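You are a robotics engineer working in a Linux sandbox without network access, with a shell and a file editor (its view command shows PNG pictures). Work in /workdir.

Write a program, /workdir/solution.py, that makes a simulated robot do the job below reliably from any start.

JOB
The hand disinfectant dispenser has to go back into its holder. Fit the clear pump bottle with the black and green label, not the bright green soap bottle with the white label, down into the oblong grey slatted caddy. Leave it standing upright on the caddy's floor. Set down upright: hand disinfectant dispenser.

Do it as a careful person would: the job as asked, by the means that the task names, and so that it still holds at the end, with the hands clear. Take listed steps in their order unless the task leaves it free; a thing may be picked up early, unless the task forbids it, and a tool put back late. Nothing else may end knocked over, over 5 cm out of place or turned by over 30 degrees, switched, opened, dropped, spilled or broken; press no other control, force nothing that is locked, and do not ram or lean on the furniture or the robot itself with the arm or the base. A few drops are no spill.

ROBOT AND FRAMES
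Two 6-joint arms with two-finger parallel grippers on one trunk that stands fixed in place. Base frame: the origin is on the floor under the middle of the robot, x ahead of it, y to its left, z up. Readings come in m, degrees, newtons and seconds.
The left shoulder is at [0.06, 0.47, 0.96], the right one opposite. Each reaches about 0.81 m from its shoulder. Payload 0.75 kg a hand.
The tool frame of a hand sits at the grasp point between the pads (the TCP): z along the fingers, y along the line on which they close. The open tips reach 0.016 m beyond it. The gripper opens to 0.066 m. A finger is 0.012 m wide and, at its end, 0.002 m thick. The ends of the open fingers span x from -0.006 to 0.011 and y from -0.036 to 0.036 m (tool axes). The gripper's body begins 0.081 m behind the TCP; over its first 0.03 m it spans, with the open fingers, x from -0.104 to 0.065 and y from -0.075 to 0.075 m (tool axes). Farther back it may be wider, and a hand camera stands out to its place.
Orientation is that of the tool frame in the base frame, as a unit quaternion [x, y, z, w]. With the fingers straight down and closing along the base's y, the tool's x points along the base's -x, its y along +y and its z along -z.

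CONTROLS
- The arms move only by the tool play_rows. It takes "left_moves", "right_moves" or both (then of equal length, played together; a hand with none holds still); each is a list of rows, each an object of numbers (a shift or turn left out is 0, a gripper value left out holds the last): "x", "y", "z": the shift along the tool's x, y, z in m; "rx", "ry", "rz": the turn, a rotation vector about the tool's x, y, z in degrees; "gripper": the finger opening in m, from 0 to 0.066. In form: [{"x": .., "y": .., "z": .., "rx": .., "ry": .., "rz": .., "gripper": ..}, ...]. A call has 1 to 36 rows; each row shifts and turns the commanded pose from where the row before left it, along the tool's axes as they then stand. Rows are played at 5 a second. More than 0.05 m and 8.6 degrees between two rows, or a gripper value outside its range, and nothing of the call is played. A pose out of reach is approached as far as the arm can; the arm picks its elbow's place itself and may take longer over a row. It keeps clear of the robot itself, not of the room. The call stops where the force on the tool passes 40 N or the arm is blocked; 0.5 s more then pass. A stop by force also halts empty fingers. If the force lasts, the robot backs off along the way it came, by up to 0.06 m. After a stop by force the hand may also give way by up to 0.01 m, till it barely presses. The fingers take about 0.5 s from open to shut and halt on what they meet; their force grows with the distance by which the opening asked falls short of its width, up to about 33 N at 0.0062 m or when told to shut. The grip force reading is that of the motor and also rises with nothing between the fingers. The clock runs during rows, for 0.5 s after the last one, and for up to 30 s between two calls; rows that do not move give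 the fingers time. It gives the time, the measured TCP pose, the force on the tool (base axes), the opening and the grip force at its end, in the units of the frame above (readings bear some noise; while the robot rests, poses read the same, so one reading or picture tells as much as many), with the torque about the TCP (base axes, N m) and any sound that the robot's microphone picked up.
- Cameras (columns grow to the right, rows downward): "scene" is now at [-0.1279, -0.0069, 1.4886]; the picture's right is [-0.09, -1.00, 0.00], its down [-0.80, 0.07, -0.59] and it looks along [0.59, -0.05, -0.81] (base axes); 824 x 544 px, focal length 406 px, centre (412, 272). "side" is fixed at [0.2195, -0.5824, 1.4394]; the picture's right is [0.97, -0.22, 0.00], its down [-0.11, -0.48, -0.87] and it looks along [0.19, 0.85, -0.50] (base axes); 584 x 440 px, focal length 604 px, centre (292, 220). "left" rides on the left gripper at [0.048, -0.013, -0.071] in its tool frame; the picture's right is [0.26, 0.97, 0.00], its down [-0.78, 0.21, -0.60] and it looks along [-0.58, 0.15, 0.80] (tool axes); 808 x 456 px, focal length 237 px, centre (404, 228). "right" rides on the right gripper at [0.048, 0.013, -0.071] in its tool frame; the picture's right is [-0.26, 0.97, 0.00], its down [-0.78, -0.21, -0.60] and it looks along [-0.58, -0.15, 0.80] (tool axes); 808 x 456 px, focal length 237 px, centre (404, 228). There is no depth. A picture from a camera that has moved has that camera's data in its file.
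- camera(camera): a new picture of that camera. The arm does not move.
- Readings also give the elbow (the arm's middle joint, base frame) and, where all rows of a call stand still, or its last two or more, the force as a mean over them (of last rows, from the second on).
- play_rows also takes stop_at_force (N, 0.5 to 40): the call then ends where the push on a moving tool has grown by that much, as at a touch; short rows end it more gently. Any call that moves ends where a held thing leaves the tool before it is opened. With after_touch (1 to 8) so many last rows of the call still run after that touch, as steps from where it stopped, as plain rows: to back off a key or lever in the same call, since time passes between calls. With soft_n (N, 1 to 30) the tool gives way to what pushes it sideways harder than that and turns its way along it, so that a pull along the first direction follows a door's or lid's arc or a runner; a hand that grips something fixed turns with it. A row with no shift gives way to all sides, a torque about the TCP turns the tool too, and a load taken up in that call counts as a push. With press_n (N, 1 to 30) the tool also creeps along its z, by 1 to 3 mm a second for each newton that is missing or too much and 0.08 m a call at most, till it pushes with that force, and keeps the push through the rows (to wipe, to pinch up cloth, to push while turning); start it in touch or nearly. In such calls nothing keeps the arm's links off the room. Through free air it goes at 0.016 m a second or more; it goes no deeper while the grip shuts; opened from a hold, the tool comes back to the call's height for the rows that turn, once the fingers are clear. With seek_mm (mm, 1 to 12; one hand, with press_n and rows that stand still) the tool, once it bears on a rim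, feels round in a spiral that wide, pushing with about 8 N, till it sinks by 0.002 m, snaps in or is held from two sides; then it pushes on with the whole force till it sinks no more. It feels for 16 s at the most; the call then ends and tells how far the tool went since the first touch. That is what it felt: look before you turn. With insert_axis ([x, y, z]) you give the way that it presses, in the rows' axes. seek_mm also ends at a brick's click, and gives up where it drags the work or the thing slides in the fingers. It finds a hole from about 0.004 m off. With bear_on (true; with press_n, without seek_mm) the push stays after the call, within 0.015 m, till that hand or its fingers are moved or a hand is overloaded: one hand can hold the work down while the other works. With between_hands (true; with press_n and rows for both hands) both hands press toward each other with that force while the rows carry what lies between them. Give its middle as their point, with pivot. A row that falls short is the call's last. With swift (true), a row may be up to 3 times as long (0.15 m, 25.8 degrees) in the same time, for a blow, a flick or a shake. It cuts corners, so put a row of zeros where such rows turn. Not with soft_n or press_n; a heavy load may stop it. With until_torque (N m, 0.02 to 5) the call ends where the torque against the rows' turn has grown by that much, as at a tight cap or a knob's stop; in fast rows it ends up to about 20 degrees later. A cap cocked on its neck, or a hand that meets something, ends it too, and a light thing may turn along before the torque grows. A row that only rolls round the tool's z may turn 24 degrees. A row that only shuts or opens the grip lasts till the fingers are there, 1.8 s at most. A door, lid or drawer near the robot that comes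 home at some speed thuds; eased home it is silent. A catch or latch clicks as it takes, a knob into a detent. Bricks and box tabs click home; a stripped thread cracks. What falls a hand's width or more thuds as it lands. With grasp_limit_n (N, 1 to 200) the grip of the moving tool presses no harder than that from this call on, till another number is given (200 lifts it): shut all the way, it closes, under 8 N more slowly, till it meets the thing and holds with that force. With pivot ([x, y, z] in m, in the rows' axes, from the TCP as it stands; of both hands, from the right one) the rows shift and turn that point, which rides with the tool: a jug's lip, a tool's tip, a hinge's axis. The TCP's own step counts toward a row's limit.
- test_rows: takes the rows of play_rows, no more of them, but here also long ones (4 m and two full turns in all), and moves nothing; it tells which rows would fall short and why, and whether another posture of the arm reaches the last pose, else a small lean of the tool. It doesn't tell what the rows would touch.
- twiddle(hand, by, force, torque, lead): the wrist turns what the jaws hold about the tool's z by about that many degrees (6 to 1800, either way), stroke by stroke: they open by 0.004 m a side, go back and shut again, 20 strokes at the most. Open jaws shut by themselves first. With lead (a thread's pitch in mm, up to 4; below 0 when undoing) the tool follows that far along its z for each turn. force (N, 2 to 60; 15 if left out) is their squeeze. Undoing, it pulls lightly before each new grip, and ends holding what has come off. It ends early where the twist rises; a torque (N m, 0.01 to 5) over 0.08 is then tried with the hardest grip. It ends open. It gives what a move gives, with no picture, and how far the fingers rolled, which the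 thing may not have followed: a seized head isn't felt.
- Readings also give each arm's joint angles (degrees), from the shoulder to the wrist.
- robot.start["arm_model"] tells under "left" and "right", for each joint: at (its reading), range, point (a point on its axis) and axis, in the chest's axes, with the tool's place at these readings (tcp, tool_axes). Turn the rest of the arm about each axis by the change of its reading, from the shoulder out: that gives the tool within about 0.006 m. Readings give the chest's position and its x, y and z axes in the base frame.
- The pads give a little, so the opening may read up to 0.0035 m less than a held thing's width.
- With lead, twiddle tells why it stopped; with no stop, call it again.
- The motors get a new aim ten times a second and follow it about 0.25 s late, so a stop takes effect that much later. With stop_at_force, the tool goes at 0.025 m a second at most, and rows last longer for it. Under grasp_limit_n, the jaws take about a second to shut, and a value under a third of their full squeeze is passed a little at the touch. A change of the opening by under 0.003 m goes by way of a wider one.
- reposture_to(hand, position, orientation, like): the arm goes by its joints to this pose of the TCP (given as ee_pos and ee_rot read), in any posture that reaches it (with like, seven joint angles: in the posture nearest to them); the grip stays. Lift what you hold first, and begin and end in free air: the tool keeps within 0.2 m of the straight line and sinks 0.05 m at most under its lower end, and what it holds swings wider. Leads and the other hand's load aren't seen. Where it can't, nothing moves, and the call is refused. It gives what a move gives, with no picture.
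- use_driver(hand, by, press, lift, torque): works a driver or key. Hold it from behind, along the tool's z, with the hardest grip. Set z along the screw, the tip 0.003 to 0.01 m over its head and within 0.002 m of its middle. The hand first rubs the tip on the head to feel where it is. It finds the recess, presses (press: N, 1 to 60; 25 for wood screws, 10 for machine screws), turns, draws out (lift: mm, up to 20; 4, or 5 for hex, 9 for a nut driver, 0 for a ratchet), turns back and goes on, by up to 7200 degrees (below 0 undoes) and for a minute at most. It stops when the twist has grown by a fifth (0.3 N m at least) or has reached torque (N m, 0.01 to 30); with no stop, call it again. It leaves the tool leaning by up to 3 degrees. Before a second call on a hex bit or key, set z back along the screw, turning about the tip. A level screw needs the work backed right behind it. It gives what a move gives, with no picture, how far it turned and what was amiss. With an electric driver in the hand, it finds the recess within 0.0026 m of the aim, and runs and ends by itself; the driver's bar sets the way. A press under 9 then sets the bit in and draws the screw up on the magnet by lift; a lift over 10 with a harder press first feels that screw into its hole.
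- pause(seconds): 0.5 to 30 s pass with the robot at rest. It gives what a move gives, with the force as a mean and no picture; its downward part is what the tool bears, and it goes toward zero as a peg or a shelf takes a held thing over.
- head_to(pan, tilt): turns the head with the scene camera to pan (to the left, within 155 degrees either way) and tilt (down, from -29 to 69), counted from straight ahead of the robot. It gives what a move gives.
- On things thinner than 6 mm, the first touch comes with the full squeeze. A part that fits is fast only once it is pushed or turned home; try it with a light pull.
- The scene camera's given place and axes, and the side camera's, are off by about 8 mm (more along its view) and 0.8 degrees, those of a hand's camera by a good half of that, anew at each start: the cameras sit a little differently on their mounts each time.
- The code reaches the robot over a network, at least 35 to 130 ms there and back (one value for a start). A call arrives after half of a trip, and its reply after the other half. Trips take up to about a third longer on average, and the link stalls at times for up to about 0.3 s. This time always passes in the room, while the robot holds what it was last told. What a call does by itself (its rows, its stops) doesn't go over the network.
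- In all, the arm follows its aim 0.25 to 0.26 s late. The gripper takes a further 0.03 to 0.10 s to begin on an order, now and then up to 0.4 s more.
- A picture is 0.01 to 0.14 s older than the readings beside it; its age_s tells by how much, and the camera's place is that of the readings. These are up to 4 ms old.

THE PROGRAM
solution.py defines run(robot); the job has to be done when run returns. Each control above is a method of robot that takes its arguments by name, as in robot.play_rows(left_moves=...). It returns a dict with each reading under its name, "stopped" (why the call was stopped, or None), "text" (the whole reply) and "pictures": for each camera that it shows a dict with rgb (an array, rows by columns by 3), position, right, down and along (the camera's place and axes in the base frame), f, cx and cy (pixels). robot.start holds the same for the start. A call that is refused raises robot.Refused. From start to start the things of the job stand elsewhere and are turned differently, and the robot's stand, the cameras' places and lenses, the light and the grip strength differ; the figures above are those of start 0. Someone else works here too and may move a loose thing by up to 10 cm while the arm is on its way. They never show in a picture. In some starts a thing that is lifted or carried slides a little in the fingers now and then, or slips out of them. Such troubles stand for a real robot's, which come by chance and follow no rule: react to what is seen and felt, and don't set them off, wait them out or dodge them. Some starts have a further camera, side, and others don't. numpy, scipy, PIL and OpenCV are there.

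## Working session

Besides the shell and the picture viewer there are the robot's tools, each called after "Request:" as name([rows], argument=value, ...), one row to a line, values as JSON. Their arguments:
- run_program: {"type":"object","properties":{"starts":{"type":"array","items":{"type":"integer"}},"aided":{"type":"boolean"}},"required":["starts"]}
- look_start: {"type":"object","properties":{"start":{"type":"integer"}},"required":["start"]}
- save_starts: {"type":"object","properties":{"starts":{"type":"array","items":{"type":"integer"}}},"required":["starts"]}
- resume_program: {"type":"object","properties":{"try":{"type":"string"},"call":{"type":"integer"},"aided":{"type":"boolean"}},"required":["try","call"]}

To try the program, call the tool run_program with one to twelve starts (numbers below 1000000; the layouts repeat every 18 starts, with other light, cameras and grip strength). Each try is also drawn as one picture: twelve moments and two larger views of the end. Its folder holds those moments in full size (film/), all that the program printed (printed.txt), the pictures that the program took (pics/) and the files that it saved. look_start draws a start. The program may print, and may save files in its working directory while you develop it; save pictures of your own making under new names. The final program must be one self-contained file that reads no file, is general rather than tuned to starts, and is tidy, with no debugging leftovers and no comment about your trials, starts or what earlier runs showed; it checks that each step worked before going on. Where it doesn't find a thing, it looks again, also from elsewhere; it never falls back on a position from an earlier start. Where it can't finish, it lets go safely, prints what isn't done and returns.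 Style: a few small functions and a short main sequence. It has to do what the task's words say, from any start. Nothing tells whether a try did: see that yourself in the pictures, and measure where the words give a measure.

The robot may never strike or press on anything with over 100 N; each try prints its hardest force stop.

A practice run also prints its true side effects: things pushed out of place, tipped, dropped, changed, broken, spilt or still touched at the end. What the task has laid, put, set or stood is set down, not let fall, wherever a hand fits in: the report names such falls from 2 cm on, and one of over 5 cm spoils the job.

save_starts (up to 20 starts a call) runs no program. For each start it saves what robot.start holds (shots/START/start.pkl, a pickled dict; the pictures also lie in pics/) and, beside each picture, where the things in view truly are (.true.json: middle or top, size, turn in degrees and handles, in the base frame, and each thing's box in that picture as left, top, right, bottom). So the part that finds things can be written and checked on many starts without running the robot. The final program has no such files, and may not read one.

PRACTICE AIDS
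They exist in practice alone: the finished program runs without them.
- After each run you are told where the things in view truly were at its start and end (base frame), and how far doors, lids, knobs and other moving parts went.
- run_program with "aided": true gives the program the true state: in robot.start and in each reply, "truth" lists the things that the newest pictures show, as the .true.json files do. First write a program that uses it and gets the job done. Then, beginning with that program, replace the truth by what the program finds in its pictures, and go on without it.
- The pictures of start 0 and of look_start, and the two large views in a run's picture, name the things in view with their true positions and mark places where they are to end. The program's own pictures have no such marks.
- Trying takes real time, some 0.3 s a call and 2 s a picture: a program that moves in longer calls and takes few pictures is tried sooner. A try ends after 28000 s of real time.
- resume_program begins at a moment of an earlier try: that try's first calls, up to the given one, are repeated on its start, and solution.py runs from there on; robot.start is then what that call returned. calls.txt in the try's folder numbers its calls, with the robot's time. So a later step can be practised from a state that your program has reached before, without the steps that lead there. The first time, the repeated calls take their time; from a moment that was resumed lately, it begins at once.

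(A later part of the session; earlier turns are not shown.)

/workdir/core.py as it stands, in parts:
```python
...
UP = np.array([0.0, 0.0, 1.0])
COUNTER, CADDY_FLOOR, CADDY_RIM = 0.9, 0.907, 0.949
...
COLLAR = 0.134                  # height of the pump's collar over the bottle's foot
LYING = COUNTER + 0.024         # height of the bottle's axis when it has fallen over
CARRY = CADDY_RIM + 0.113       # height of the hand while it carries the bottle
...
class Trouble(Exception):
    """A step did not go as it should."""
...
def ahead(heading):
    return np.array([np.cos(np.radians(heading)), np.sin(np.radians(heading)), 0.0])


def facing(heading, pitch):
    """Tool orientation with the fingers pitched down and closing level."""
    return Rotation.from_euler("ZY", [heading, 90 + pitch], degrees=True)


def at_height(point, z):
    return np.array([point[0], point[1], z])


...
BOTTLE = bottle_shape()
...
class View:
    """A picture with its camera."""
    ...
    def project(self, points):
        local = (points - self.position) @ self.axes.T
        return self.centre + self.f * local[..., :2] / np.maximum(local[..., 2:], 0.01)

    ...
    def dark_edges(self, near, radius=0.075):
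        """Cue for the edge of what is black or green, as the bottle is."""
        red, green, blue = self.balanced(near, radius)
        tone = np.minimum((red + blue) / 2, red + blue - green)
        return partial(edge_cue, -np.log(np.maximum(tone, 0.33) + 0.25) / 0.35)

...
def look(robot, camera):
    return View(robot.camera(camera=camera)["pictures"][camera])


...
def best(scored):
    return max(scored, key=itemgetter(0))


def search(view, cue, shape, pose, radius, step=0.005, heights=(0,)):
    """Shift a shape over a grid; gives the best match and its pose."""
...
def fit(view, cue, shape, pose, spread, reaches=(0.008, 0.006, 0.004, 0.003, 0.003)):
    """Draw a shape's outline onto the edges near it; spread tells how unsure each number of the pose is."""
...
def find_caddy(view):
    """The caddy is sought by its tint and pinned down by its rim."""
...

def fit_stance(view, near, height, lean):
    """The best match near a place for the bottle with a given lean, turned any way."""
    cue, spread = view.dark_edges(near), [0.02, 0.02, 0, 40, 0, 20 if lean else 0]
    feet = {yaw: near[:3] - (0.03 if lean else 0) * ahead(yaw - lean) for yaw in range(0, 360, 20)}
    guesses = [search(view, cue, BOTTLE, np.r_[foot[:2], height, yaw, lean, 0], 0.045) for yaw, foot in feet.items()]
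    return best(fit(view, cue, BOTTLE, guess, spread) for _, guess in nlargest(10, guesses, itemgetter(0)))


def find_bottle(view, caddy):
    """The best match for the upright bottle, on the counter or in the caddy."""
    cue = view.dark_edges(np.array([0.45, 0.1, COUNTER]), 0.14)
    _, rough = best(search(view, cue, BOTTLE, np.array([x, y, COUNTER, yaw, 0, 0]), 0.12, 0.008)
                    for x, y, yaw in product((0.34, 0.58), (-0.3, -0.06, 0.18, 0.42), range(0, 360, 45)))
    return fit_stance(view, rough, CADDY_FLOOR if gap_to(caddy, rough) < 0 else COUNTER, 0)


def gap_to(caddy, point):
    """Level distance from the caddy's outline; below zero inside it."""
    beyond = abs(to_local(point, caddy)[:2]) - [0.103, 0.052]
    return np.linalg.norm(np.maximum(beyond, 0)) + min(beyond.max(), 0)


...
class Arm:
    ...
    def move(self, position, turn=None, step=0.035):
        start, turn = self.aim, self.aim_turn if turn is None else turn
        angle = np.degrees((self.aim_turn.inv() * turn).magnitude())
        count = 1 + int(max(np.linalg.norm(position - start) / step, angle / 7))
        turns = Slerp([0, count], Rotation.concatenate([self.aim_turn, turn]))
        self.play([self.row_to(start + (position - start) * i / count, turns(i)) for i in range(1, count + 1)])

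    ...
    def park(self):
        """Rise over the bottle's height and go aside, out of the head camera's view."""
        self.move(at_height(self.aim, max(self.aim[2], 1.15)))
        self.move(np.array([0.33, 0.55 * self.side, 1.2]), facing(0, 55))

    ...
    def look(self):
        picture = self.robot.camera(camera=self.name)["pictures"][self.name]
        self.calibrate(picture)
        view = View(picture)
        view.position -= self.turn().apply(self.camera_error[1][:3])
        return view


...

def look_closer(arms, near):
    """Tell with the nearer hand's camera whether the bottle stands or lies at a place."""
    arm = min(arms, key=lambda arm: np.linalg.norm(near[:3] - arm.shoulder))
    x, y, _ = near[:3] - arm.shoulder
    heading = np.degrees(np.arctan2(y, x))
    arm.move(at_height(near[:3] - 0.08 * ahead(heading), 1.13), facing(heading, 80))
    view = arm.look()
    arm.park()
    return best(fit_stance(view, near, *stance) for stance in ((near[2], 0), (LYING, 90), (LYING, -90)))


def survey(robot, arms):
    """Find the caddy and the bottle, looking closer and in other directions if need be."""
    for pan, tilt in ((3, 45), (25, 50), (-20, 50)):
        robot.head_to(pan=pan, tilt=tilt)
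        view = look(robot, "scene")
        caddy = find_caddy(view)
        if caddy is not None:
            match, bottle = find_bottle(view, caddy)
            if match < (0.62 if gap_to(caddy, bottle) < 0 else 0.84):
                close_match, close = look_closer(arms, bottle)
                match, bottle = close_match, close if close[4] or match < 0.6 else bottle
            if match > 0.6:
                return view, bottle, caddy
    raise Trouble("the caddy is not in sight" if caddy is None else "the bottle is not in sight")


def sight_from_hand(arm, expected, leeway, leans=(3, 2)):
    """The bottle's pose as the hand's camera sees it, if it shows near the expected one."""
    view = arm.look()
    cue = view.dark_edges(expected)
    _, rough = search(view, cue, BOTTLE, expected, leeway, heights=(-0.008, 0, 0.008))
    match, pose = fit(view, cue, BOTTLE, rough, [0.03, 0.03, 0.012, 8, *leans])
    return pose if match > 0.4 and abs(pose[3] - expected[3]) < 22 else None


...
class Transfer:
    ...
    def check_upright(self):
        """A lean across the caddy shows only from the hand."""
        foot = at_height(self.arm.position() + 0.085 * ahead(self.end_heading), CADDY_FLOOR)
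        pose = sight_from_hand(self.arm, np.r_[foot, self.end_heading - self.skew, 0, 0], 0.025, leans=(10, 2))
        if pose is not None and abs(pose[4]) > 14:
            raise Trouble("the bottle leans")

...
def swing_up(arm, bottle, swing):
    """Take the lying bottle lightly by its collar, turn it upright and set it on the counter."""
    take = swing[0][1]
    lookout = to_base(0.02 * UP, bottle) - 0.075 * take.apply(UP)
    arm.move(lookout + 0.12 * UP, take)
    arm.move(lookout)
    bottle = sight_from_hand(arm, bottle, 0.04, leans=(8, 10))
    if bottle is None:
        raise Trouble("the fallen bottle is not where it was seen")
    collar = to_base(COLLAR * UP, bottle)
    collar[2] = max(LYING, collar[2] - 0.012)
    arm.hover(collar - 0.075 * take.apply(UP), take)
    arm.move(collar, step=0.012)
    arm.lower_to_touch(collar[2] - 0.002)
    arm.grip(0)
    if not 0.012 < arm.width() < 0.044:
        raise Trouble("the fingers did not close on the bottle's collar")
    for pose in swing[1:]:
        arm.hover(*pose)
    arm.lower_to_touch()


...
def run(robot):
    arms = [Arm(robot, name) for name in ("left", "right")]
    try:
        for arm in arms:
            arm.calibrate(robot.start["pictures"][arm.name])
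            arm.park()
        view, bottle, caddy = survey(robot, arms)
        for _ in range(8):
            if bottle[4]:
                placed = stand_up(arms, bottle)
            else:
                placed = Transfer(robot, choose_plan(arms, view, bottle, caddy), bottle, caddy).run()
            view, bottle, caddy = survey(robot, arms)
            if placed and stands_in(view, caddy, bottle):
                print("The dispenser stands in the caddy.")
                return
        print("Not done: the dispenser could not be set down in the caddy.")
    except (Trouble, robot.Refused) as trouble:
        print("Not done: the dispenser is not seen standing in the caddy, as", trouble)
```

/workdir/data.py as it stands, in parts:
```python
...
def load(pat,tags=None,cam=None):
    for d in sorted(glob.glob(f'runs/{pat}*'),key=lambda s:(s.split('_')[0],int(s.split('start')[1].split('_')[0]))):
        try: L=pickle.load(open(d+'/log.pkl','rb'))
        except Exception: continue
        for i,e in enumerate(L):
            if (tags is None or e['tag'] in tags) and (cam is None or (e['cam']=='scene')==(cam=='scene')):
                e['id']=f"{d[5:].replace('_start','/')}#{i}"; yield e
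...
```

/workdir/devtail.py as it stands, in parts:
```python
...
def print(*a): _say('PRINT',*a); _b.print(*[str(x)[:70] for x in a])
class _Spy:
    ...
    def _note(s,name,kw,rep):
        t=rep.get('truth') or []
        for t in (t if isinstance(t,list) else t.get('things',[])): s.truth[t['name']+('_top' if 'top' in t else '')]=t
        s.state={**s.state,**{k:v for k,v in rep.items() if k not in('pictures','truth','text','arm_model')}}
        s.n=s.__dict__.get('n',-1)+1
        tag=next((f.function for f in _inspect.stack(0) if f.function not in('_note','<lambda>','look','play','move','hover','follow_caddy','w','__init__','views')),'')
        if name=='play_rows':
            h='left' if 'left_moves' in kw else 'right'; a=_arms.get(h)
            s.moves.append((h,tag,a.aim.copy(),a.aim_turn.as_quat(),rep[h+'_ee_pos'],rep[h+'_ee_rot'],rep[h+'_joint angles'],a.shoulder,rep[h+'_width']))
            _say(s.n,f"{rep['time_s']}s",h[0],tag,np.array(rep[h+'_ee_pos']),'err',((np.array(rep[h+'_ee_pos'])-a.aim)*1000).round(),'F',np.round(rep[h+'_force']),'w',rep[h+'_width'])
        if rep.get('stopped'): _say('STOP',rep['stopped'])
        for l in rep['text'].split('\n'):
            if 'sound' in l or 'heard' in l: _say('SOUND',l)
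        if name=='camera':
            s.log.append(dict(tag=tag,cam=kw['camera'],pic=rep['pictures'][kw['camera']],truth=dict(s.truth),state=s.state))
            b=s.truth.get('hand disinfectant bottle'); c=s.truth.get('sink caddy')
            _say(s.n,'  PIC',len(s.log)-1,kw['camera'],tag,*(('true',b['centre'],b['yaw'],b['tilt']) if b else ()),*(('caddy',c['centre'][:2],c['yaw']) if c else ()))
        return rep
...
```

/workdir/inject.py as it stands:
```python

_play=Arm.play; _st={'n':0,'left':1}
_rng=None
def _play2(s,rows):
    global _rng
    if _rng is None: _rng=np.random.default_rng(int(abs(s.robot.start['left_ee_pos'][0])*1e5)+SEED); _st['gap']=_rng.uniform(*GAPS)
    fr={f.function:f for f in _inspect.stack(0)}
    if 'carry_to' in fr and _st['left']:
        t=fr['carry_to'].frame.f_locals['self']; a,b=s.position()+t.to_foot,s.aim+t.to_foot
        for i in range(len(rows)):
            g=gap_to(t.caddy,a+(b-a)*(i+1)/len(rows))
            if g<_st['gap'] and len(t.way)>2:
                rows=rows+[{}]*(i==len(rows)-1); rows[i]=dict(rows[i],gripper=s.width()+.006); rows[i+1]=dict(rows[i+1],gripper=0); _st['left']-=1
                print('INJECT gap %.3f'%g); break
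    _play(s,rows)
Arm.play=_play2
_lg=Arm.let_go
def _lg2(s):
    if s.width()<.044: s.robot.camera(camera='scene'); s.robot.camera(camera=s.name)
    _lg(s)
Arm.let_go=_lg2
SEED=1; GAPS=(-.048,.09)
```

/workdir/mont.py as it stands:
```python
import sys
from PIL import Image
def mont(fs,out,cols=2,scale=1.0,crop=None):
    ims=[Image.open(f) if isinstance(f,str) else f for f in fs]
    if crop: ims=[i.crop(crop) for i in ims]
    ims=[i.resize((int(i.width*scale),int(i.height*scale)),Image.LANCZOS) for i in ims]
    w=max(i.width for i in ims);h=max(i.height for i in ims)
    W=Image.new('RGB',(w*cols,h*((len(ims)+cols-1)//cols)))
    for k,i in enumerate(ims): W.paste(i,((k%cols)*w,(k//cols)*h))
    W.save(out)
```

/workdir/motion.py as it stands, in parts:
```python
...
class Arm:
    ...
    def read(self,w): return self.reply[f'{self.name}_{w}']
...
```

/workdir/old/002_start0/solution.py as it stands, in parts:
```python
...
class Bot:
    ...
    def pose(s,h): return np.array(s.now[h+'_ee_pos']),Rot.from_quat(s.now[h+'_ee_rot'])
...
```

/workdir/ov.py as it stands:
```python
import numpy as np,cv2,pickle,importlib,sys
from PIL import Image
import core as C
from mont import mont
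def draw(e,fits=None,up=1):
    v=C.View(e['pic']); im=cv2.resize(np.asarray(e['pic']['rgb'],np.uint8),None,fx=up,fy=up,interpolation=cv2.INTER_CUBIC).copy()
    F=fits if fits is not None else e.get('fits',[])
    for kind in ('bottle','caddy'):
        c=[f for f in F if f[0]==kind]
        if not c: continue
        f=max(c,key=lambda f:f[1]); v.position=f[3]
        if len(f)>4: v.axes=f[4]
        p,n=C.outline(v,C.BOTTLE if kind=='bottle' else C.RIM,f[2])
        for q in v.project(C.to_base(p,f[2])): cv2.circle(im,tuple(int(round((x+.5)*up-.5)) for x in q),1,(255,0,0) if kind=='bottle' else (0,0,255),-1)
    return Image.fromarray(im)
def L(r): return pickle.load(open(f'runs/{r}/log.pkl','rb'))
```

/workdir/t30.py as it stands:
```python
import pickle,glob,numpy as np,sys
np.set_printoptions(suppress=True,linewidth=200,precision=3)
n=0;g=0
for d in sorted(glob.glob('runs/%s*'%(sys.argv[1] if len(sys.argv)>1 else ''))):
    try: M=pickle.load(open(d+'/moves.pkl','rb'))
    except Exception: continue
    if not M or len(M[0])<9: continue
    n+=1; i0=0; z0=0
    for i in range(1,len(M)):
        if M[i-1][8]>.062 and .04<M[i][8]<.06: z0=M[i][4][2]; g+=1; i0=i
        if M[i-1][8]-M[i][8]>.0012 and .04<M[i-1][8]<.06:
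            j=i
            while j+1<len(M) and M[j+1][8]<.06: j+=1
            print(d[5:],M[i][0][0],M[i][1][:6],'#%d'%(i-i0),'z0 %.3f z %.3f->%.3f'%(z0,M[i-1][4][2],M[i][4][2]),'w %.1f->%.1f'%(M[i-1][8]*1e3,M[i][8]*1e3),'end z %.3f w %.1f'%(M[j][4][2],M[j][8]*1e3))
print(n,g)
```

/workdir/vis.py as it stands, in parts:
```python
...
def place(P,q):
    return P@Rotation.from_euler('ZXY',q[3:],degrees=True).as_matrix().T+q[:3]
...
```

```bash
cd /workdir && cat > sl.sh <<'E'
cut -c1-140 runs/$1/say.txt | sed 's/  */ /g; s/F \[[^]]*\]//' | grep -vE "park|^ caddy" | grep -m1 -B2 -A${2:-12} "INJECT"
E
for s in 218 214; do echo == $s; bash sl.sh 027_start$s 17; done; python t30.py 027
cat > t31.py <<'E'
from ov import *
from data import *
import sys
ims=[]
for e in load(sys.argv[1],['_lg2']):
    b=e['truth']['hand disinfectant bottle']; v=C.View(e['pic']); im=Image.fromarray(np.asarray(e['pic']['rgb'],np.uint8))
    if e['cam']=='scene':
        x,y=v.project(np.array(b['centre'])); ims.append(im.crop((x-70,y-70,x+70,y+70)).resize((280,280),Image.BICUBIC)); print(e['id'],b['tilt'],b['foot_top_z'])
mont(ims[:15],'pics/a.png',4,1)
E
python t31.py 027
```

```text
== 218
17 24.3s r _play2 [0.466 0.073 1.058] err [ 1. 5. -26.]  w 0.0477
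18 25.6s r _play2 [0.469 0.025 1.065] err [ 2. 3. -23.]  w 0.0477
PRINT INJECT gap -0.045
19 27.1s r _play2 [ 0.472 -0.021 1.07 ] err [ 2. 3. -15.]  w 0.0
PRINT Trouble: the bottle slid in the fingers
20 PIC 5 scene _lg2 true [0.451, -0.109, 0.948] 154.0 84 caddy [0.462, -0.074] -91.0
21 PIC 6 right _lg2 true [0.453, -0.109, 0.948] 147.0 84 caddy [0.462, -0.074] -91.0
22 28.5s r _play2 [ 0.471 -0.021 1.069] err [ 1. 3. -16.]  w 0.0659
23 29.6s r _play2 [ 0.465 -0.055 1.071] err [ 2. 3. -14.]  w 0.0659
24 30.8s r _play2 [ 0.456 -0.104 1.074] err [ 5. 4. -11.]  w 0.0659
25 31.8s r _play2 [ 0.455 -0.106 1.134] err [ 3. 2. -16.]  w 0.0659
26 35.1s r _play2 [ 0.33 -0.55 1.194] err [-1. 0. -6.]  w 0.0659
28 PIC 7 scene survey true [0.453, -0.109, 0.948] 149.0 84 caddy [0.462, -0.074] -91.0
 bottle [ 0.453 -0.061 0.907 294.097 0. 0. ] 0.68
PLAN right 114.097 35.0 [ 0.46 -0.084 0.907] 90.15 1.0
29 41.9s r _play2 [ 0.464 -0.17 1.14 ] err [ 2. -2. 7.]  w 0.0659
30 PIC 8 right sight_from_hand true [0.453, -0.109, 0.948] 149.0 84 caddy [0.462, -0.074] -91.0
 fit 0.49 [ 0.448 -0.067 0.911 281.469 0.965 0.004]
31 43.7s r _play2 [ 0.463 -0.149 1.004] err [ -1. 2. -14.]  w 0.0659
32 PIC 9 right sight_from_hand true [0.453, -0.109, 0.948] 149.0 84 caddy [0.462, -0.074] -91.0
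== 214
17 24.2s l _play2 [0.535 0.085 1.067] err [-3. 4. -3.]  w 0.0473
18 25.4s l _play2 [0.527 0.037 1.062] err [-0. 4. -4.]  w 0.0473
PRINT INJECT gap -0.013
19 26.6s l _play2 [ 0.515 -0.009 1.068] err [-1. 5. 2.]  w 0.0266
PRINT Trouble: the bottle slid in the fingers
20 28.0s l _play2 [ 0.505 -0.062 1.064] err [ 3. 5. -4.]  w 0.0266
21 29.0s l _play2 [ 0.505 -0.065 1.061] err [3. 2. 3.]  w 0.0266
22 30.0s l _play2 [ 0.506 -0.065 1.052] err [3. 2. 3.]  w 0.0266
23 31.0s l _play2 [ 0.505 -0.065 1.043] err [3. 1. 5.]  w 0.0266
24 32.0s l _play2 [ 0.505 -0.066 1.036] err [3. 1. 7.]  w 0.0266
25 33.1s l _play2 [ 0.506 -0.067 1.035] err [ 3. -0. 17.]  w 0.0266
26 34.1s l _play2 [ 0.504 -0.065 1.035] err [2. 1. 3.]  w 0.0266
27 PIC 5 scene _lg2 true [0.499, -0.046, 0.983] -86.0 6 caddy [0.514, -0.081] -90.0
28 PIC 6 left _lg2 true [0.499, -0.046, 0.983] -87.0 6 caddy [0.514, -0.081] -90.0
29 36.2s l _play2 [ 0.504 -0.065 1.035] err [2. 1. 3.]  w 0.0655
30 37.4s l _play2 [ 0.497 -0.036 1.031] err [ 4. -3. -20.]  w 0.0655
31 38.6s l _play2 [0.485 0.012 1.036] err [ 5. -4. -15.]  w 0.0655
32 39.8s l _play2 [0.484 0.013 1.131] err [ 4. -2. -19.]  w 0.0655
33 43.6s l _play2 [0.327 0.552 1.195] err [-3. 2. -5.]  w 0.0655
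35 PIC 7 scene survey true [0.5, -0.057, 0.981] -84.0 0 caddy [0.514, -0.081] -90.0
027_start212 l _play2 #6 z0 0.987 z 1.061->1.065 w 46.6->14.9 end z 1.077 w 14.7
027_start213 l _play2 #1 z0 0.984 z 0.984->1.063 w 47.0->0.0 end z 1.063 w 0.0
027_start213 l _play2 #4 z0 0.984 z 1.063->1.069 w 47.0->14.3 end z 1.069 w 14.3
027_start213 l _play2 #1 z0 0.984 z 0.984->1.062 w 47.3->19.0 end z 1.066 w 19.0
027_start214 l _play2 #4 z0 0.983 z 1.062->1.068 w 47.3->26.6 end z 1.035 w 26.6
027_start215 r _play2 #5 z0 0.982 z 1.067->1.072 w 47.0->16.5 end z 1.082 w 16.5
027_start215 r _play2 #1 z0 0.989 z 0.989->1.065 w 47.3->22.0 end z 1.077 w 19.0
027_start215 r _play2 #1 z0 0.990 z 0.990->1.064 w 47.3->45.5 end z 1.015 w 45.2
027_start216 l _play2 #4 z0 0.988 z 1.062->1.067 w 46.8->1.2 end z 1.068 w 1.2
027_start217 r _play2 #5 z0 0.981 z 1.066->1.063 w 47.3->33.6 end z 1.056 w 33.6
027_start218 r _play2 #4 z0 0.984 z 1.065->1.070 w 47.7->0.0 end z 1.070 w 0.0
027_start220 l _play2 #5 z0 0.981 z 1.063->1.069 w 47.1->30.0 end z 1.044 w 30.0
8 19
027/212#5 10 [0.907, 1.064]
027/213#6 8 [0.898, 1.054]
027/213#13 2 [0.902, 1.052]
027/213#20 2 [0.903, 1.054]
027/214#5 6 [0.906, 1.06]
027/215#10 1 [0.917, 1.065]
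027/215#17 5 [0.905, 1.06]
027/216#5 17 [0.896, 1.062]
027/217#5 5 [0.905, 1.06]
027/218#5 84 [0.902, 0.995]
027/218#14 85 [0.896, 0.987]
027/218#23 32 [0.903, 1.066]
027/218#31 87 [0.904, 0.965]
027/218#39 87 [0.904, 0.965]
027/218#47 87 [0.904, 0.965]
027/218#53 87 [0.904, 0.965]
027/220#5 2 [0.906, 1.057]
```

View /workdir/pics/a.png

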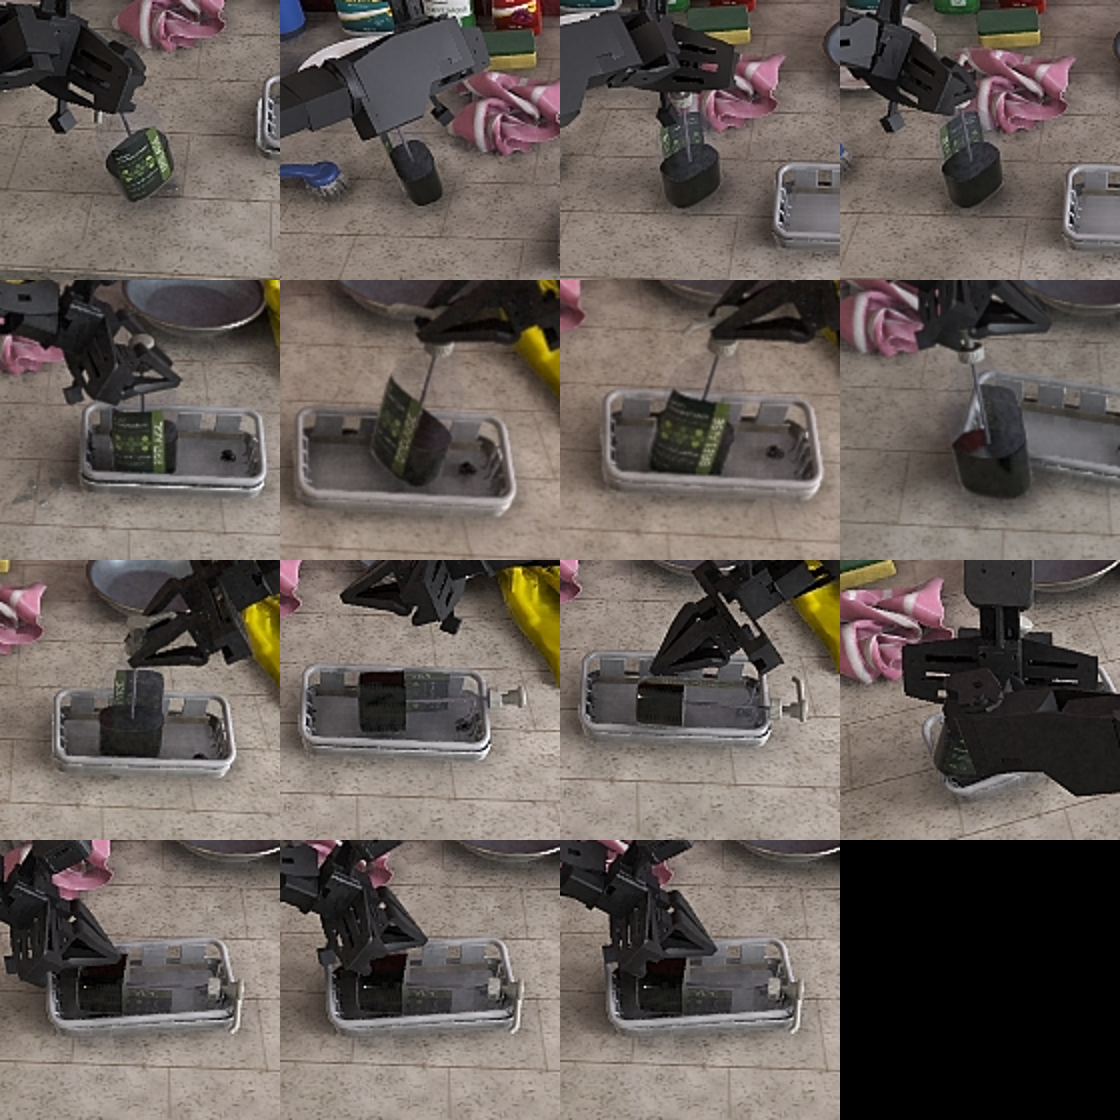

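```bash
cd /workdir && python - <<'E'
import glob,re
v=[]
for d in sorted(glob.glob('runs/01[2-4]*')+glob.glob('runs/02[67]*')):
    L=open(d+'/say.txt').read().split('\n')
    f=[i for i,l in enumerate(L) if l.startswith('     fit') and 'sight_from_hand' in L[i-1]]
    v.append((float(L[f[-1]].split()[1]),d[5:],L[f[-1]].split()[-2:]))
print(sorted(v)[:8],len(v))
s=open('core.py').read()
old=s[s.index("def look_closer"):s.index("def sight_from_hand")]
new='''def look_closer(arms, near):
    """Tell with the nearer hand's camera whether the bottle stands or lies at a place."""
    arm = min(arms, key=lambda arm: np.linalg.norm(near[:3] - arm.shoulder))
    x, y, _ = near[:3] - arm.shoulder
    heading = np.degrees(np.arctan2(y, x))
    arm.move(at_height(near[:3] - 0.08 * ahead(heading), 1.13), facing(heading, 80))
    view = arm.look()
    arm.park()
    return best(fit_stance(view, near, lean) for lean in (0, 90, -90))


def survey(robot, arms, in_doubt=False):
    """Find the caddy and the bottle, looking closer and in other directions if need be."""
    for pan, tilt in ((3, 45), (25, 50), (-20, 50)):
        robot.head_to(pan=pan, tilt=tilt)
        view = look(robot, "scene")
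        caddy = find_caddy(view)
        if caddy is not None:
            match, bottle = find_bottle(view, caddy)
            if in_doubt or match < 0.62:
                close_match, close = look_closer(arms, bottle)
                if close[4] or match < 0.62:
                    match, bottle = close_match, close
            if match > 0.6:
                return view, bottle, caddy
    raise Trouble("the caddy is not in sight" if caddy is None else "the bottle is not in sight")


'''
s=s.replace(old,new)
old=s[s.index("def fit_stance"):s.index("def find_bottle")]
new='''def fit_stance(view, near, lean):
    """The best match near a place for the bottle, standing (lean 0) or lying (lean 90 or -90), turned any way."""
    cue, lying = view.dark_edges(near), abs(lean) / 90
    feet = {yaw: near[:3] + lying * (HALF_DEPTH * UP - 0.03 * ahead(yaw - lean)) for yaw in range(0, 360, 20)}
    guesses = [search(view, cue, BOTTLE, np.r_[foot, yaw, lean, 0], 0.045) for yaw, foot in feet.items()]
    return best(fit(view, cue, BOTTLE, guess, [0.02, 0.02, 0, 40, 0, 20 * lying])
                for _, guess in nlargest(10, guesses, itemgetter(0)))


'''
s=s.replace(old,new)
s=s.replace("return fit_stance(view, rough, CADDY_FLOOR if gap_to(caddy, rough) < 0 else COUNTER, 0)","return fit_stance(view, at_height(rough, CADDY_FLOOR if gap_to(caddy, rough) < 0 else COUNTER), 0)")
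s=s.replace("LYING = COUNTER + 0.024         # height of the bottle's axis when it has fallen over","HALF_DEPTH = 0.024              # height of the bottle's axis when it has fallen over")
s=s.replace("max(LYING, collar[2] - 0.012)","max(COUNTER + HALF_DEPTH, collar[2] - 0.012)")
s=s.replace("            view, bottle, caddy = survey(robot, arms)\n            if placed","            view, bottle, caddy = survey(robot, arms, in_doubt=not placed)\n            if placed")
open('core.py','w').write(s)
E
sed -i 's/,LYING)/,.924)/' topple.py; sed -i "s/'follow_caddy','w',/'follow_caddy','w','_play2',/" devtail.py; grep -n LYING *.py | grep -v core_v; cat core.py devtail.py > solution.py
```

```text
[(0.38, '014_start208', ['-2.442', '4.271]']), (0.52, '026_start216', ['-0.211', '-0.345]']), (0.54, '027_start218', ['-8.232', '0.633]']), (0.55, '026_start213', ['0.55', ']']), (0.56, '014_start202', ['0.052', '-0.814]']), (0.6, '027_start212', ['-1.11', '1.255]']), (0.64, '014_start206', ['0.737', '1.072]']), (0.66, '012_start40', ['1.39', '0.936]'])] 45
solution.py:22:LYING = COUNTER + 0.024         # height of the bottle's axis when it has fallen over
solution.py:473:    return best(fit_stance(view, near, *stance) for stance in ((near[2], 0), (LYING, 90), (LYING, -90)))
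solution.py:648:    collar[2] = max(LYING, collar[2] - 0.012)
```

Request:
resume_program(try="027_start218", call=26, aided=true)

```text
start 218: the program ran to its end; ended at 125 s after 56 calls; force stops 0; side effects: hand rub tipped; hand rub was dropped, not set down; hand disinfectant bottle was let fall 11 cm into its place; picture: runs/028_start218/film.png
truly, at the start (base frame, m): hand disinfectant bottle middle [0.451, 0.117, 0.974], turned 38.0 degrees; sink caddy top [0.46, -0.08, 0.907], turned -90.0 degrees; disinfectant pump middle [0.449, 0.109, 1.065], slid to -0.0 (shut 0.0, open 0.009); sink caddy middle [0.46, -0.08, 0.926], turned -90.0 degrees; steel wool tuft middle [0.458, -0.145, 0.915], turned -90.0 degrees; drip tray middle [0.46, -0.08, 0.908], turned -90.0 degrees; dish brush middle [0.54, 0.42, 0.92], turned -90.0 degrees
truly, at the end (base frame, m): hand disinfectant bottle middle [0.453, -0.109, 0.948], turned 149.0 degrees; sink caddy top [0.462, -0.074, 0.907], turned -91.0 degrees; sink plug middle [0.36, -0.6, 0.913], turned -90.0 degrees; dish brush middle [0.54, 0.42, 0.92], turned -90.0 degrees
truly, parts that move: disinfectant pump slides from 0 (shut) to 9 (open) mm: -0 at the start, -0 to -0 on the way, -0 at the end; store cupboard drawer slides from 0 (shut) to 595 (open) mm: 0 at the start, 0 to 0 on the way, 0 at the end
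Trouble: the bottle is not where it was seen
Trouble: the fingers did not close on the bottle's collar
Not done: the dispenser is not seen standing in the caddy, as the bottle is not in sight
```

```bash
cd /workdir && cut -c1-140 runs/028_start218/say.txt | sed 's/  */ /g; s/F \[[^]]*\]//' | grep -vE "park|^ caddy" | head -50; cat > t32.py <<'E'
from ov import *
from data import *
import sys
ims=[draw(e).crop((204,20,604,340)) for e in load(sys.argv[1],None,'hand')]
mont(ims[:int(sys.argv[2])],'pics/a.png',3,1)
E
python t32.py 028 6
```

```text
6 PIC 0 scene survey true [0.453, -0.109, 0.948] 149.0 84
 bottle [ 0.452 -0.061 0.907 292.882 0. 0. ] 0.68
PLAN right 112.882 35.0 [ 0.46 -0.083 0.907] 90.062 1.0
7 44.9s r approach [ 0.47 -0.172 1.133] err [ 7. -6. 0.]  w 0.0659
8 PIC 1 right sight_from_hand true [0.453, -0.109, 0.948] 149.0 84 caddy [0.462, -0.074] -91.0
 fit 0.49 [ 0.44 -0.08 0.909 281.129 0.731 0.041]
9 46.5s r approach [ 0.459 -0.169 0.997] err [ 3. -5. -21.]  w 0.0659
10 PIC 2 right sight_from_hand true [0.453, -0.109, 0.948] 149.0 84 caddy [0.462, -0.074] -91.0
 fit 0.37 [ 0.445 -0.073 0.921 296.775 1.861 0.908]
PRINT Trouble: the bottle is not where it was seen
11 47.4s r grip [ 0.459 -0.168 0.999] err [ 4. -4. -19.]  w 0.0659
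12 48.4s r let_go [ 0.468 -0.202 1.008] err [ 6. -4. -18.]  w 0.0659
13 49.5s r let_go [ 0.477 -0.251 1.025] err [ 5. -4. -18.]  w 0.0659
17 PIC 3 scene survey true [0.453, -0.109, 0.948] 149.0 84 caddy [0.462, -0.074] -91.0
 bottle [ 0.451 -0.06 0.907 280.496 0. 0. ] 0.68
18 60.2s r look_closer [ 0.402 -0.124 1.126] err [ 6. -5. -4.]  w 0.0659
19 PIC 4 right look_closer true [0.453, -0.109, 0.948] 149.0 84 caddy [0.462, -0.074] -91.0
 closer [ 0.466 -0.099 0.931 -1.591 -90. -13.902] 0.62
22 70.5s l swing_up [ 0.413 -0.012 1.11 ] err [ 6. -1. -6.]  w 0.0659
23 71.8s l swing_up [ 0.44 -0.055 0.989] err [ 5. 3. -7.]  w 0.0659
24 PIC 5 left sight_from_hand true [0.453, -0.109, 0.948] 149.0 84 caddy [0.462, -0.074] -91.0
 fit 0.67 [ 0.471 -0.078 0.91 3.518 -89.514 -7.759]
25 74.2s l swing_up [0.437 0.075 0.988] err [ 6. -1. -21.]  w 0.0659
26 76.3s l swing_up [0.463 0.058 0.93 ] err [1. 3. 6.]  w 0.0659
27 77.3s l lower_to_touch [0.467 0.056 0.93 ] err [ 4. -0. 16.]  w 0.0659
28 78.0s l lower_to_touch [0.466 0.056 0.93 ] err [ 4. -0. 3.]  w 0.0654
29 79.4s l grip [0.467 0.059 0.923] err [ 4. 3. -4.]  w 0.0
PRINT Trouble: the fingers did not close on the bottle's collar
30 81.4s l grip [0.472 0.06 0.93 ] err [10. 5. 3.]  w 0.065
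31 83.2s l rise_to [0.468 0.06 0.966] err [ 6. 5. -30.]  w 0.0659
32 84.3s l rise_to [0.47 0.059 1.001] err [ 7. 3. -29.]  w 0.0659
33 85.5s l let_go [0.467 0.025 1.01 ] err [ 6. 5. -4.]  w 0.0659
34 86.6s l let_go [ 0.465 -0.025 1.022] err [ 5. 4. -5.]  w 0.0659
38 PIC 6 scene survey true [0.453, -0.109, 0.948] 149.0 84 caddy [0.462, -0.074] -91.0
 bottle [ 0.451 -0.06 0.907 279.225 0. 0. ] 0.67
39 97.2s r look_closer [ 0.401 -0.125 1.126] err [ 5. -7. -4.]  w 0.0659
40 PIC 7 right look_closer true [0.453, -0.109, 0.948] 149.0 84 caddy [0.462, -0.074] -91.0
 closer [ 0.465 -0.098 0.931 -1.99 -90. -14.008] 0.59
44 PIC 8 scene survey true [0.453, -0.109, 0.948] 149.0 84 caddy [0.462, -0.074] -91.0
 bottle [ 0.457 -0.08 0.907 274.948 0. 0. ] 0.62
45 108.7s r look_closer [ 0.404 -0.14 1.128] err [ 5. -4. -2.]  w 0.0659
46 PIC 9 right look_closer true [0.453, -0.109, 0.948] 149.0 84 caddy [0.462, -0.074] -91.0
 closer [ 0.418 -0.072 0.931 100.182 90. -17.817] 0.57
50 PIC 10 scene survey true [0.453, -0.109, 0.948] 149.0 84 caddy [0.462, -0.074] -91.0
 bottle [ 0.448 -0.076 0.907 267.074 0. 0. ] 0.64
51 120.4s r look_closer [ 0.397 -0.139 1.123] err [ 5. -6. -7.]  w 0.0659
52 PIC 11 right look_closer true [0.453, -0.109, 0.948] 149.0 84 caddy [0.462, -0.074] -91.0
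 closer [ 0.461 -0.033 0.931 183.783 -90. -4.629] 0.59
PRINT Not done: the dispenser is not seen standing in the caddy, as the bottle is not in sight
```

View /workdir/pics/a.png

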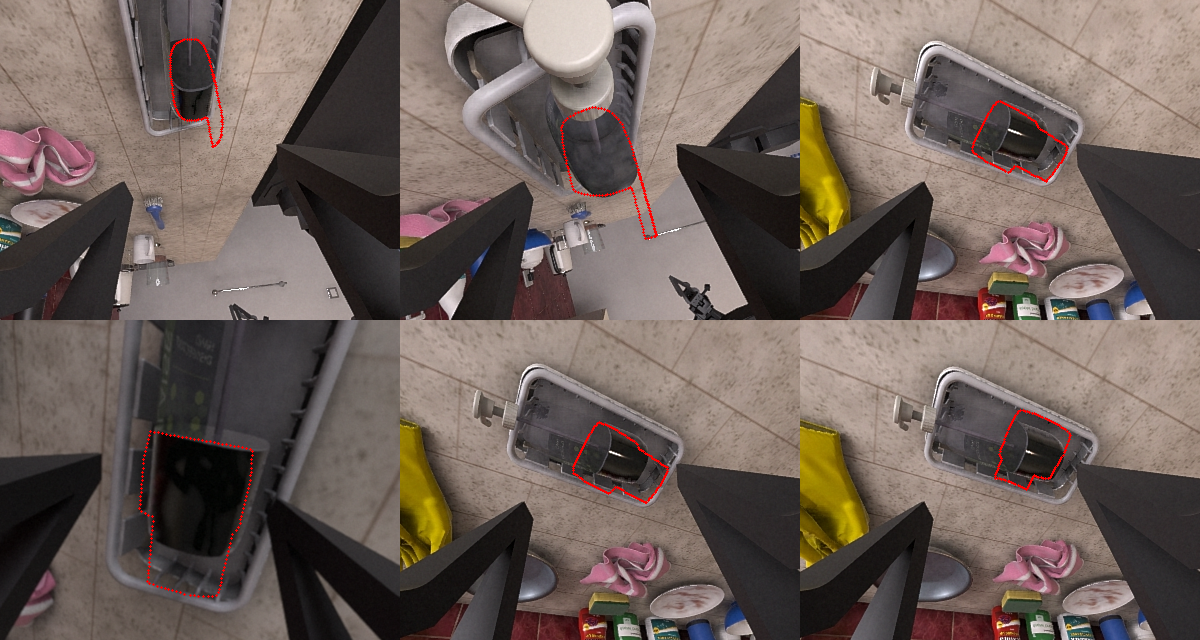

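```bash
cd /workdir && python - <<'E'
s=open('core.py').read()
s=s.replace('''        if pose is not None and abs(pose[4]) > 14:
            raise Trouble("the bottle leans")''','''        if pose is None or abs(pose[4]) > 14:
            raise Trouble("the bottle is not seen upright")''')
open('core.py','w').write(s)
E
sed -i 's/^SEED=1; GAPS.*/SEED=2; GAPS=(-.05,.04)/' inject.py; cat core.py devtail.py inject.py > solution.py
```

```text
(no output)
```

Request:
run_program(starts=[208,47,43,30,221,218,22,34], aided=true)

```text
start 208: the program ran to its end; ended at 129 s after 110 calls; force stops 0; side effects: wire wool was pushed out of place; picture: runs/029_start208/film.png
truly, at the start (base frame, m): hand disinfectant bottle middle [0.432, 0.161, 0.974], turned 121.0 degrees; sink caddy top [0.46, -0.08, 0.907], turned -90.0 degrees; disinfectant pump middle [0.44, 0.157, 1.065], slid to -0.0 (shut 0.0, open 0.009); sink caddy middle [0.46, -0.08, 0.926], turned -90.0 degrees; steel wool tuft middle [0.458, -0.145, 0.915], turned -90.0 degrees; drip tray middle [0.46, -0.08, 0.908], turned -90.0 degrees; dish brush middle [0.54, 0.42, 0.92], turned -90.0 degrees; store cupboard drawer middle [0.55, -0.092, 0.777], slid to 0.0 (shut 0.0, open 0.595); dish cloth middle [0.711, 0.119, 0.914], its own corners [[0.672, 0.15, 0.901], [0.628, 0.075, 0.902], [0.794, 0.048, 0.901], [0.803, 0.218, 0.904]], 29% lying open
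truly, at the end (base frame, m): hand disinfectant bottle middle [0.467, -0.056, 0.981], turned 92.0 degrees; sink caddy top [0.461, -0.084, 0.907], turned -92.0 degrees; sink plug middle [0.36, -0.6, 0.913], turned -90.0 degrees; dish brush middle [0.54, 0.42, 0.92], turned -90.0 degrees; mug middle [0.61, 0.63, 0.947], turned -120.0 degrees; teaspoon middle [0.57, 0.79, 0.907], turned -80.0 degrees
truly, parts that move: disinfectant pump slides from 0 (shut) to 9 (open) mm: -0 at the start, -0 to -0 on the way, -0 at the end; store cupboard drawer slides from 0 (shut) to 595 (open) mm: 0 at the start, 0 to 0 on the way, 0 at the end; pan cupboard drawer slides from 0 (shut) to 595 (open) mm: 0 at the start, 0 to 0 on the way, 0 at the end
INJECT gap -0.025
Trouble: the bottle slid in the fingers
Trouble: the bottle slid in the fingers
The dispenser stands in the caddy.

start 47: the program ran to its end; ended at 130 s after 82 calls; force stops 0; side effects: hand rub tipped; picture: runs/029_start47/film.png
truly, at the start (base frame, m): hand disinfectant bottle middle [0.361, 0.139, 0.974], turned -122.0 degrees; sink caddy top [0.51, -0.13, 0.907], turned -90.0 degrees; disinfectant pump middle [0.36, 0.148, 1.065], slid to -0.0 (shut 0.0, open 0.009); sink caddy middle [0.51, -0.13, 0.926], turned -90.0 degrees; steel wool tuft middle [0.508, -0.195, 0.915], turned -90.0 degrees; drip tray middle [0.51, -0.13, 0.908], turned -90.0 degrees; dish brush middle [0.59, 0.37, 0.92], turned -90.0 degrees
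truly, at the end (base frame, m): hand disinfectant bottle middle [0.518, -0.04, 0.97], turned -76.0 degrees; sink caddy top [0.519, -0.12, 0.907], turned -91.0 degrees; sink plug middle [0.41, -0.65, 0.913], turned -90.0 degrees; mug middle [0.66, 0.58, 0.947], turned -120.0 degrees; dish brush middle [0.59, 0.37, 0.92], turned -90.0 degrees; teaspoon middle [0.62, 0.74, 0.907], turned -80.0 degrees
truly, parts that move: disinfectant pump slides from 0 (shut) to 9 (open) mm: -0 at the start, -0 to -0 on the way, -0 at the end; store cupboard drawer slides from 0 (shut) to 595 (open) mm: 0 at the start, 0 to 0 on the way, 0 at the end
INJECT gap -0.024
Trouble: the bottle slid in the fingers
Trouble: the fingers did not close on the bottle's collar
Not done: the dispenser is not seen standing in the caddy, as the bottle is not in sight

start 43: the program ran to its end; ended at 118 s after 86 calls; force stops 0; side effects: none; picture: runs/029_start43/film.png
truly, at the start (base frame, m): hand disinfectant bottle middle [0.508, 0.291, 0.974], turned 30.0 degrees; sink caddy top [0.51, -0.03, 0.907], turned -90.0 degrees; disinfectant pump middle [0.504, 0.283, 1.065], slid to -0.0 (shut 0.0, open 0.009); steel wool tuft middle [0.508, -0.095, 0.915], turned -90.0 degrees; sink caddy middle [0.51, -0.03, 0.926], turned -90.0 degrees; drip tray middle [0.51, -0.03, 0.908], turned -90.0 degrees; dish brush middle [0.59, 0.47, 0.92], turned -90.0 degrees
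truly, at the end (base frame, m): hand disinfectant bottle middle [0.513, -0.034, 0.981], turned -79.0 degrees; sink caddy top [0.512, -0.031, 0.907], turned -92.0 degrees; sink plug middle [0.41, -0.55, 0.913], turned -90.0 degrees; dish brush middle [0.59, 0.47, 0.92], turned -90.0 degrees; sink plug middle [0.41, -0.85, 0.913], turned -90.0 degrees; mug middle [0.66, 0.68, 0.947], turned -120.0 degrees
truly, parts that move: disinfectant pump slides from 0 (shut) to 9 (open) mm: -0 at the start, -0 to 0.7 on the way, -0 at the end; store cupboard drawer slides from 0 (shut) to 595 (open) mm: 0 at the start, 0 to 0 on the way, 0 at the end; pan cupboard drawer slides from 0 (shut) to 595 (open) mm: 0 at the start, 0 to 0 on the way, 0 at the end
INJECT gap -0.028
Trouble: the bottle slid in the fingers
The dispenser stands in the caddy.

start 30: the program ran to its end; ended at 65 s after 48 calls; force stops 0; side effects: hand rub was dropped, not set down; hand disinfectant bottle was let fall 7 cm into its place; picture: runs/029_start30/film.png
truly, at the start (base frame, m): hand disinfectant bottle middle [0.431, 0.126, 0.974], turned -127.0 degrees; sink caddy top [0.51, -0.23, 0.907], turned -90.0 degrees; sink caddy middle [0.51, -0.23, 0.926], turned -90.0 degrees; drip tray middle [0.51, -0.23, 0.908], turned -90.0 degrees; steel wool tuft middle [0.508, -0.294, 0.915], turned -90.0 degrees; teaspoon middle [0.62, 0.64, 0.907], turned -80.0 degrees; disinfectant pump middle [0.431, 0.135, 1.065], slid to -0.0 (shut 0.0, open 0.009); measuring jug middle [0.665, 0.85, 0.972], turned -70.0 degrees; mug middle [0.66, 0.48, 0.947], turned -120.0 degrees; tumbler middle [0.76, 0.67, 0.946], turned -90.0 degrees; store cupboard drawer middle [0.6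, -0.242, 0.777], slid to 0.0 (shut 0.0, open 0.595)
truly, at the end (base frame, m): hand disinfectant bottle middle [0.504, -0.222, 0.981], turned -107.0 degrees; sink caddy top [0.505, -0.224, 0.907], turned -89.0 degrees; sink plug middle [0.41, -0.75, 0.913], turned -90.0 degrees; disinfectant pump middle [0.501, -0.214, 1.072], slid to -0.0 (shut 0.0, open 0.009); teaspoon middle [0.62, 0.64, 0.907], turned -80.0 degrees; steel wool tuft middle [0.5, -0.284, 0.915], turned -94.0 degrees; mug middle [0.66, 0.48, 0.947], turned -120.0 degrees
truly, parts that move: disinfectant pump slides from 0 (shut) to 9 (open) mm: -0 at the start, -0 to -0 on the way, -0 at the end; store cupboard drawer slides from 0 (shut) to 595 (open) mm: 0 at the start, 0 to 0 on the way, 0 at the end; pan cupboard drawer slides from 0 (shut) to 595 (open) mm: 0 at the start, 0 to 0 on the way, 0 at the end
INJECT gap -0.040
Trouble: the bottle slid in the fingers
Not done: the dispenser is not seen standing in the caddy, as the bottle is not in sight

start 221: the program ran to its end; ended at 313 s after 228 calls; force stops 0; side effects: hand rub tipped; hand rub was dropped, not set down; hand disinfectant bottle was let fall 13 cm into its place; picture: runs/029_start221/film.png
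truly, at the start (base frame, m): hand disinfectant bottle middle [0.321, 0.233, 0.974], turned -4.0 degrees; sink caddy top [0.46, -0.08, 0.907], turned -90.0 degrees; disinfectant pump middle [0.314, 0.229, 1.065], slid to -0.0 (shut 0.0, open 0.009); sink caddy middle [0.46, -0.08, 0.926], turned -90.0 degrees; steel wool tuft middle [0.458, -0.144, 0.915], turned -90.0 degrees; drip tray middle [0.46, -0.08, 0.908], turned -90.0 degrees; dish brush middle [0.54, 0.42, 0.92], turned -90.0 degrees; store cupboard drawer middle [0.55, -0.092, 0.777], slid to 0.0 (shut 0.0, open 0.595)
truly, at the end (base frame, m): hand disinfectant bottle middle [0.298, 0.067, 0.924], turned -117.0 degrees; sink caddy top [0.46, -0.081, 0.907], turned -90.0 degrees; sink plug middle [0.36, -0.6, 0.913], turned -90.0 degrees; dish brush middle [0.54, 0.42, 0.92], turned -90.0 degrees; mug middle [0.61, 0.63, 0.947], turned -120.0 degrees; teaspoon middle [0.57, 0.79, 0.907], turned -80.0 degrees
truly, parts that move: disinfectant pump slides from 0 (shut) to 9 (open) mm: -0 at the start, -0 to -0 on the way, -0 at the end; store cupboard drawer slides from 0 (shut) to 595 (open) mm: 0 at the start, 0 to 0 on the way, 0 at the end; pan cupboard drawer slides from 0 (shut) to 595 (open) mm: 0 at the start, 0 to 0 on the way, 0 at the end
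INJECT gap -0.014
Trouble: the bottle slid in the fingers
Trouble: the bottle is not where it was seen
Trouble: the fingers did not close on the bottle's collar
Trouble: the fingers did not close on the bottle's collar
Trouble: the fingers did not close on the bottle's collar
Trouble: the fingers did not close on the bottle's body
Trouble: the fingers did not close on the bottle's body
Trouble: the bottle is not where it was seen
Not done: the dispenser could not be set down in the caddy.

start 218: the program ran to its end; ended at 79 s after 64 calls; force stops 0; side effects: none; picture: runs/029_start218/film.png
truly, at the start (base frame, m): hand disinfectant bottle middle [0.451, 0.117, 0.974], turned 38.0 degrees; sink caddy top [0.46, -0.08, 0.907], turned -90.0 degrees; disinfectant pump middle [0.449, 0.109, 1.065], slid to -0.0 (shut 0.0, open 0.009); sink caddy middle [0.46, -0.08, 0.926], turned -90.0 degrees; steel wool tuft middle [0.458, -0.145, 0.915], turned -90.0 degrees; drip tray middle [0.46, -0.08, 0.908], turned -90.0 degrees; dish brush middle [0.54, 0.42, 0.92], turned -90.0 degrees
truly, at the end (base frame, m): hand disinfectant bottle middle [0.457, -0.083, 0.981], turned 87.0 degrees; sink caddy top [0.457, -0.081, 0.907], turned -89.0 degrees; sink plug middle [0.36, -0.6, 0.913], turned -90.0 degrees; dish brush middle [0.54, 0.42, 0.92], turned -90.0 degrees; mug middle [0.61, 0.63, 0.947], turned -120.0 degrees; teaspoon middle [0.57, 0.79, 0.907], turned -80.0 degrees; sink plug middle [0.36, -0.9, 0.913], turned -90.0 degrees
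truly, parts that move: disinfectant pump slides from 0 (shut) to 9 (open) mm: -0 at the start, -0 to -0 on the way, -0 at the end; store cupboard drawer slides from 0 (shut) to 595 (open) mm: 0 at the start, 0 to 0 on the way, 0 at the end
INJECT gap -0.028
Trouble: the bottle slid in the fingers
The dispenser stands in the caddy.

start 22: the program ran to its end; ended at 84 s after 67 calls; force stops 0; side effects: none; picture: runs/029_start22/film.png
truly, at the start (base frame, m): hand disinfectant bottle middle [0.37, 0.233, 0.974], turned -15.0 degrees; sink caddy top [0.46, -0.03, 0.907], turned -90.0 degrees; disinfectant pump middle [0.362, 0.23, 1.065], slid to -0.0 (shut 0.0, open 0.009); sink caddy middle [0.46, -0.03, 0.926], turned -90.0 degrees; steel wool tuft middle [0.458, -0.095, 0.915], turned -90.0 degrees; drip tray middle [0.46, -0.03, 0.908], turned -90.0 degrees; dish brush middle [0.54, 0.47, 0.92], turned -90.0 degrees; store cupboard drawer middle [0.55, -0.042, 0.777], slid to 0.0 (shut 0.0, open 0.595); dish cloth middle [0.711, 0.169, 0.914], its own corners [[0.672, 0.2, 0.901], [0.628, 0.125, 0.902], [0.794, 0.098, 0.901], [0.803, 0.268, 0.904]], 29% lying open
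truly, at the end (base frame, m): hand disinfectant bottle middle [0.463, -0.031, 0.981], turned -83.0 degrees; sink caddy top [0.46, -0.029, 0.907], turned -90.0 degrees; sink plug middle [0.36, -0.55, 0.913], turned -90.0 degrees; dish brush middle [0.54, 0.47, 0.92], turned -90.0 degrees; sink plug middle [0.36, -0.85, 0.913], turned -90.0 degrees; mug middle [0.61, 0.68, 0.947], turned -120.0 degrees
truly, parts that move: disinfectant pump slides from 0 (shut) to 9 (open) mm: -0 at the start, -0 to -0 on the way, -0 at the end; store cupboard drawer slides from 0 (shut) to 595 (open) mm: 0 at the start, 0 to 0 on the way, 0 at the end; pan cupboard drawer slides from 0 (shut) to 595 (open) mm: 0 at the start, 0 to 0 on the way, 0 at the end
INJECT gap -0.048
Trouble: the bottle slid in the fingers
The dispenser stands in the caddy.

start 34: the program ran to its end; ended at 86 s after 67 calls; force stops 0; side effects: none; picture: runs/029_start34/film.png
truly, at the start (base frame, m): hand disinfectant bottle middle [0.547, 0.123, 0.974], turned -25.0 degrees; sink caddy top [0.51, -0.08, 0.907], turned -90.0 degrees; disinfectant pump middle [0.538, 0.121, 1.065], slid to -0.0 (shut 0.0, open 0.009); sink caddy middle [0.51, -0.08, 0.926], turned -90.0 degrees; steel wool tuft middle [0.508, -0.144, 0.915], turned -90.0 degrees; drip tray middle [0.51, -0.08, 0.908], turned -90.0 degrees; dish brush middle [0.59, 0.42, 0.92], turned -90.0 degrees
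truly, at the end (base frame, m): hand disinfectant bottle middle [0.509, -0.082, 0.981], turned -90.0 degrees; sink caddy top [0.51, -0.079, 0.907], turned -90.0 degrees; sink plug middle [0.41, -0.6, 0.913], turned -90.0 degrees; dish brush middle [0.59, 0.42, 0.92], turned -90.0 degrees; mug middle [0.66, 0.63, 0.947], turned -120.0 degrees
truly, parts that move: disinfectant pump slides from 0 (shut) to 9 (open) mm: -0 at the start, -0 to -0 on the way, -0 at the end; store cupboard drawer slides from 0 (shut) to 595 (open) mm: 0 at the start, 0 to 0 on the way, 0 at the end; pan cupboard drawer slides from 0 (shut) to 595 (open) mm: 0 at the start, 0 to 0 on the way, 0 at the end; washing-up liquid flip lid turns from 0 (shut) to 150 (open) degrees: -0 at the start, -0 to -0 on the way, -0 at the end
INJECT gap -0.031
Trouble: the bottle slid in the fingers
The dispenser stands in the caddy.
```

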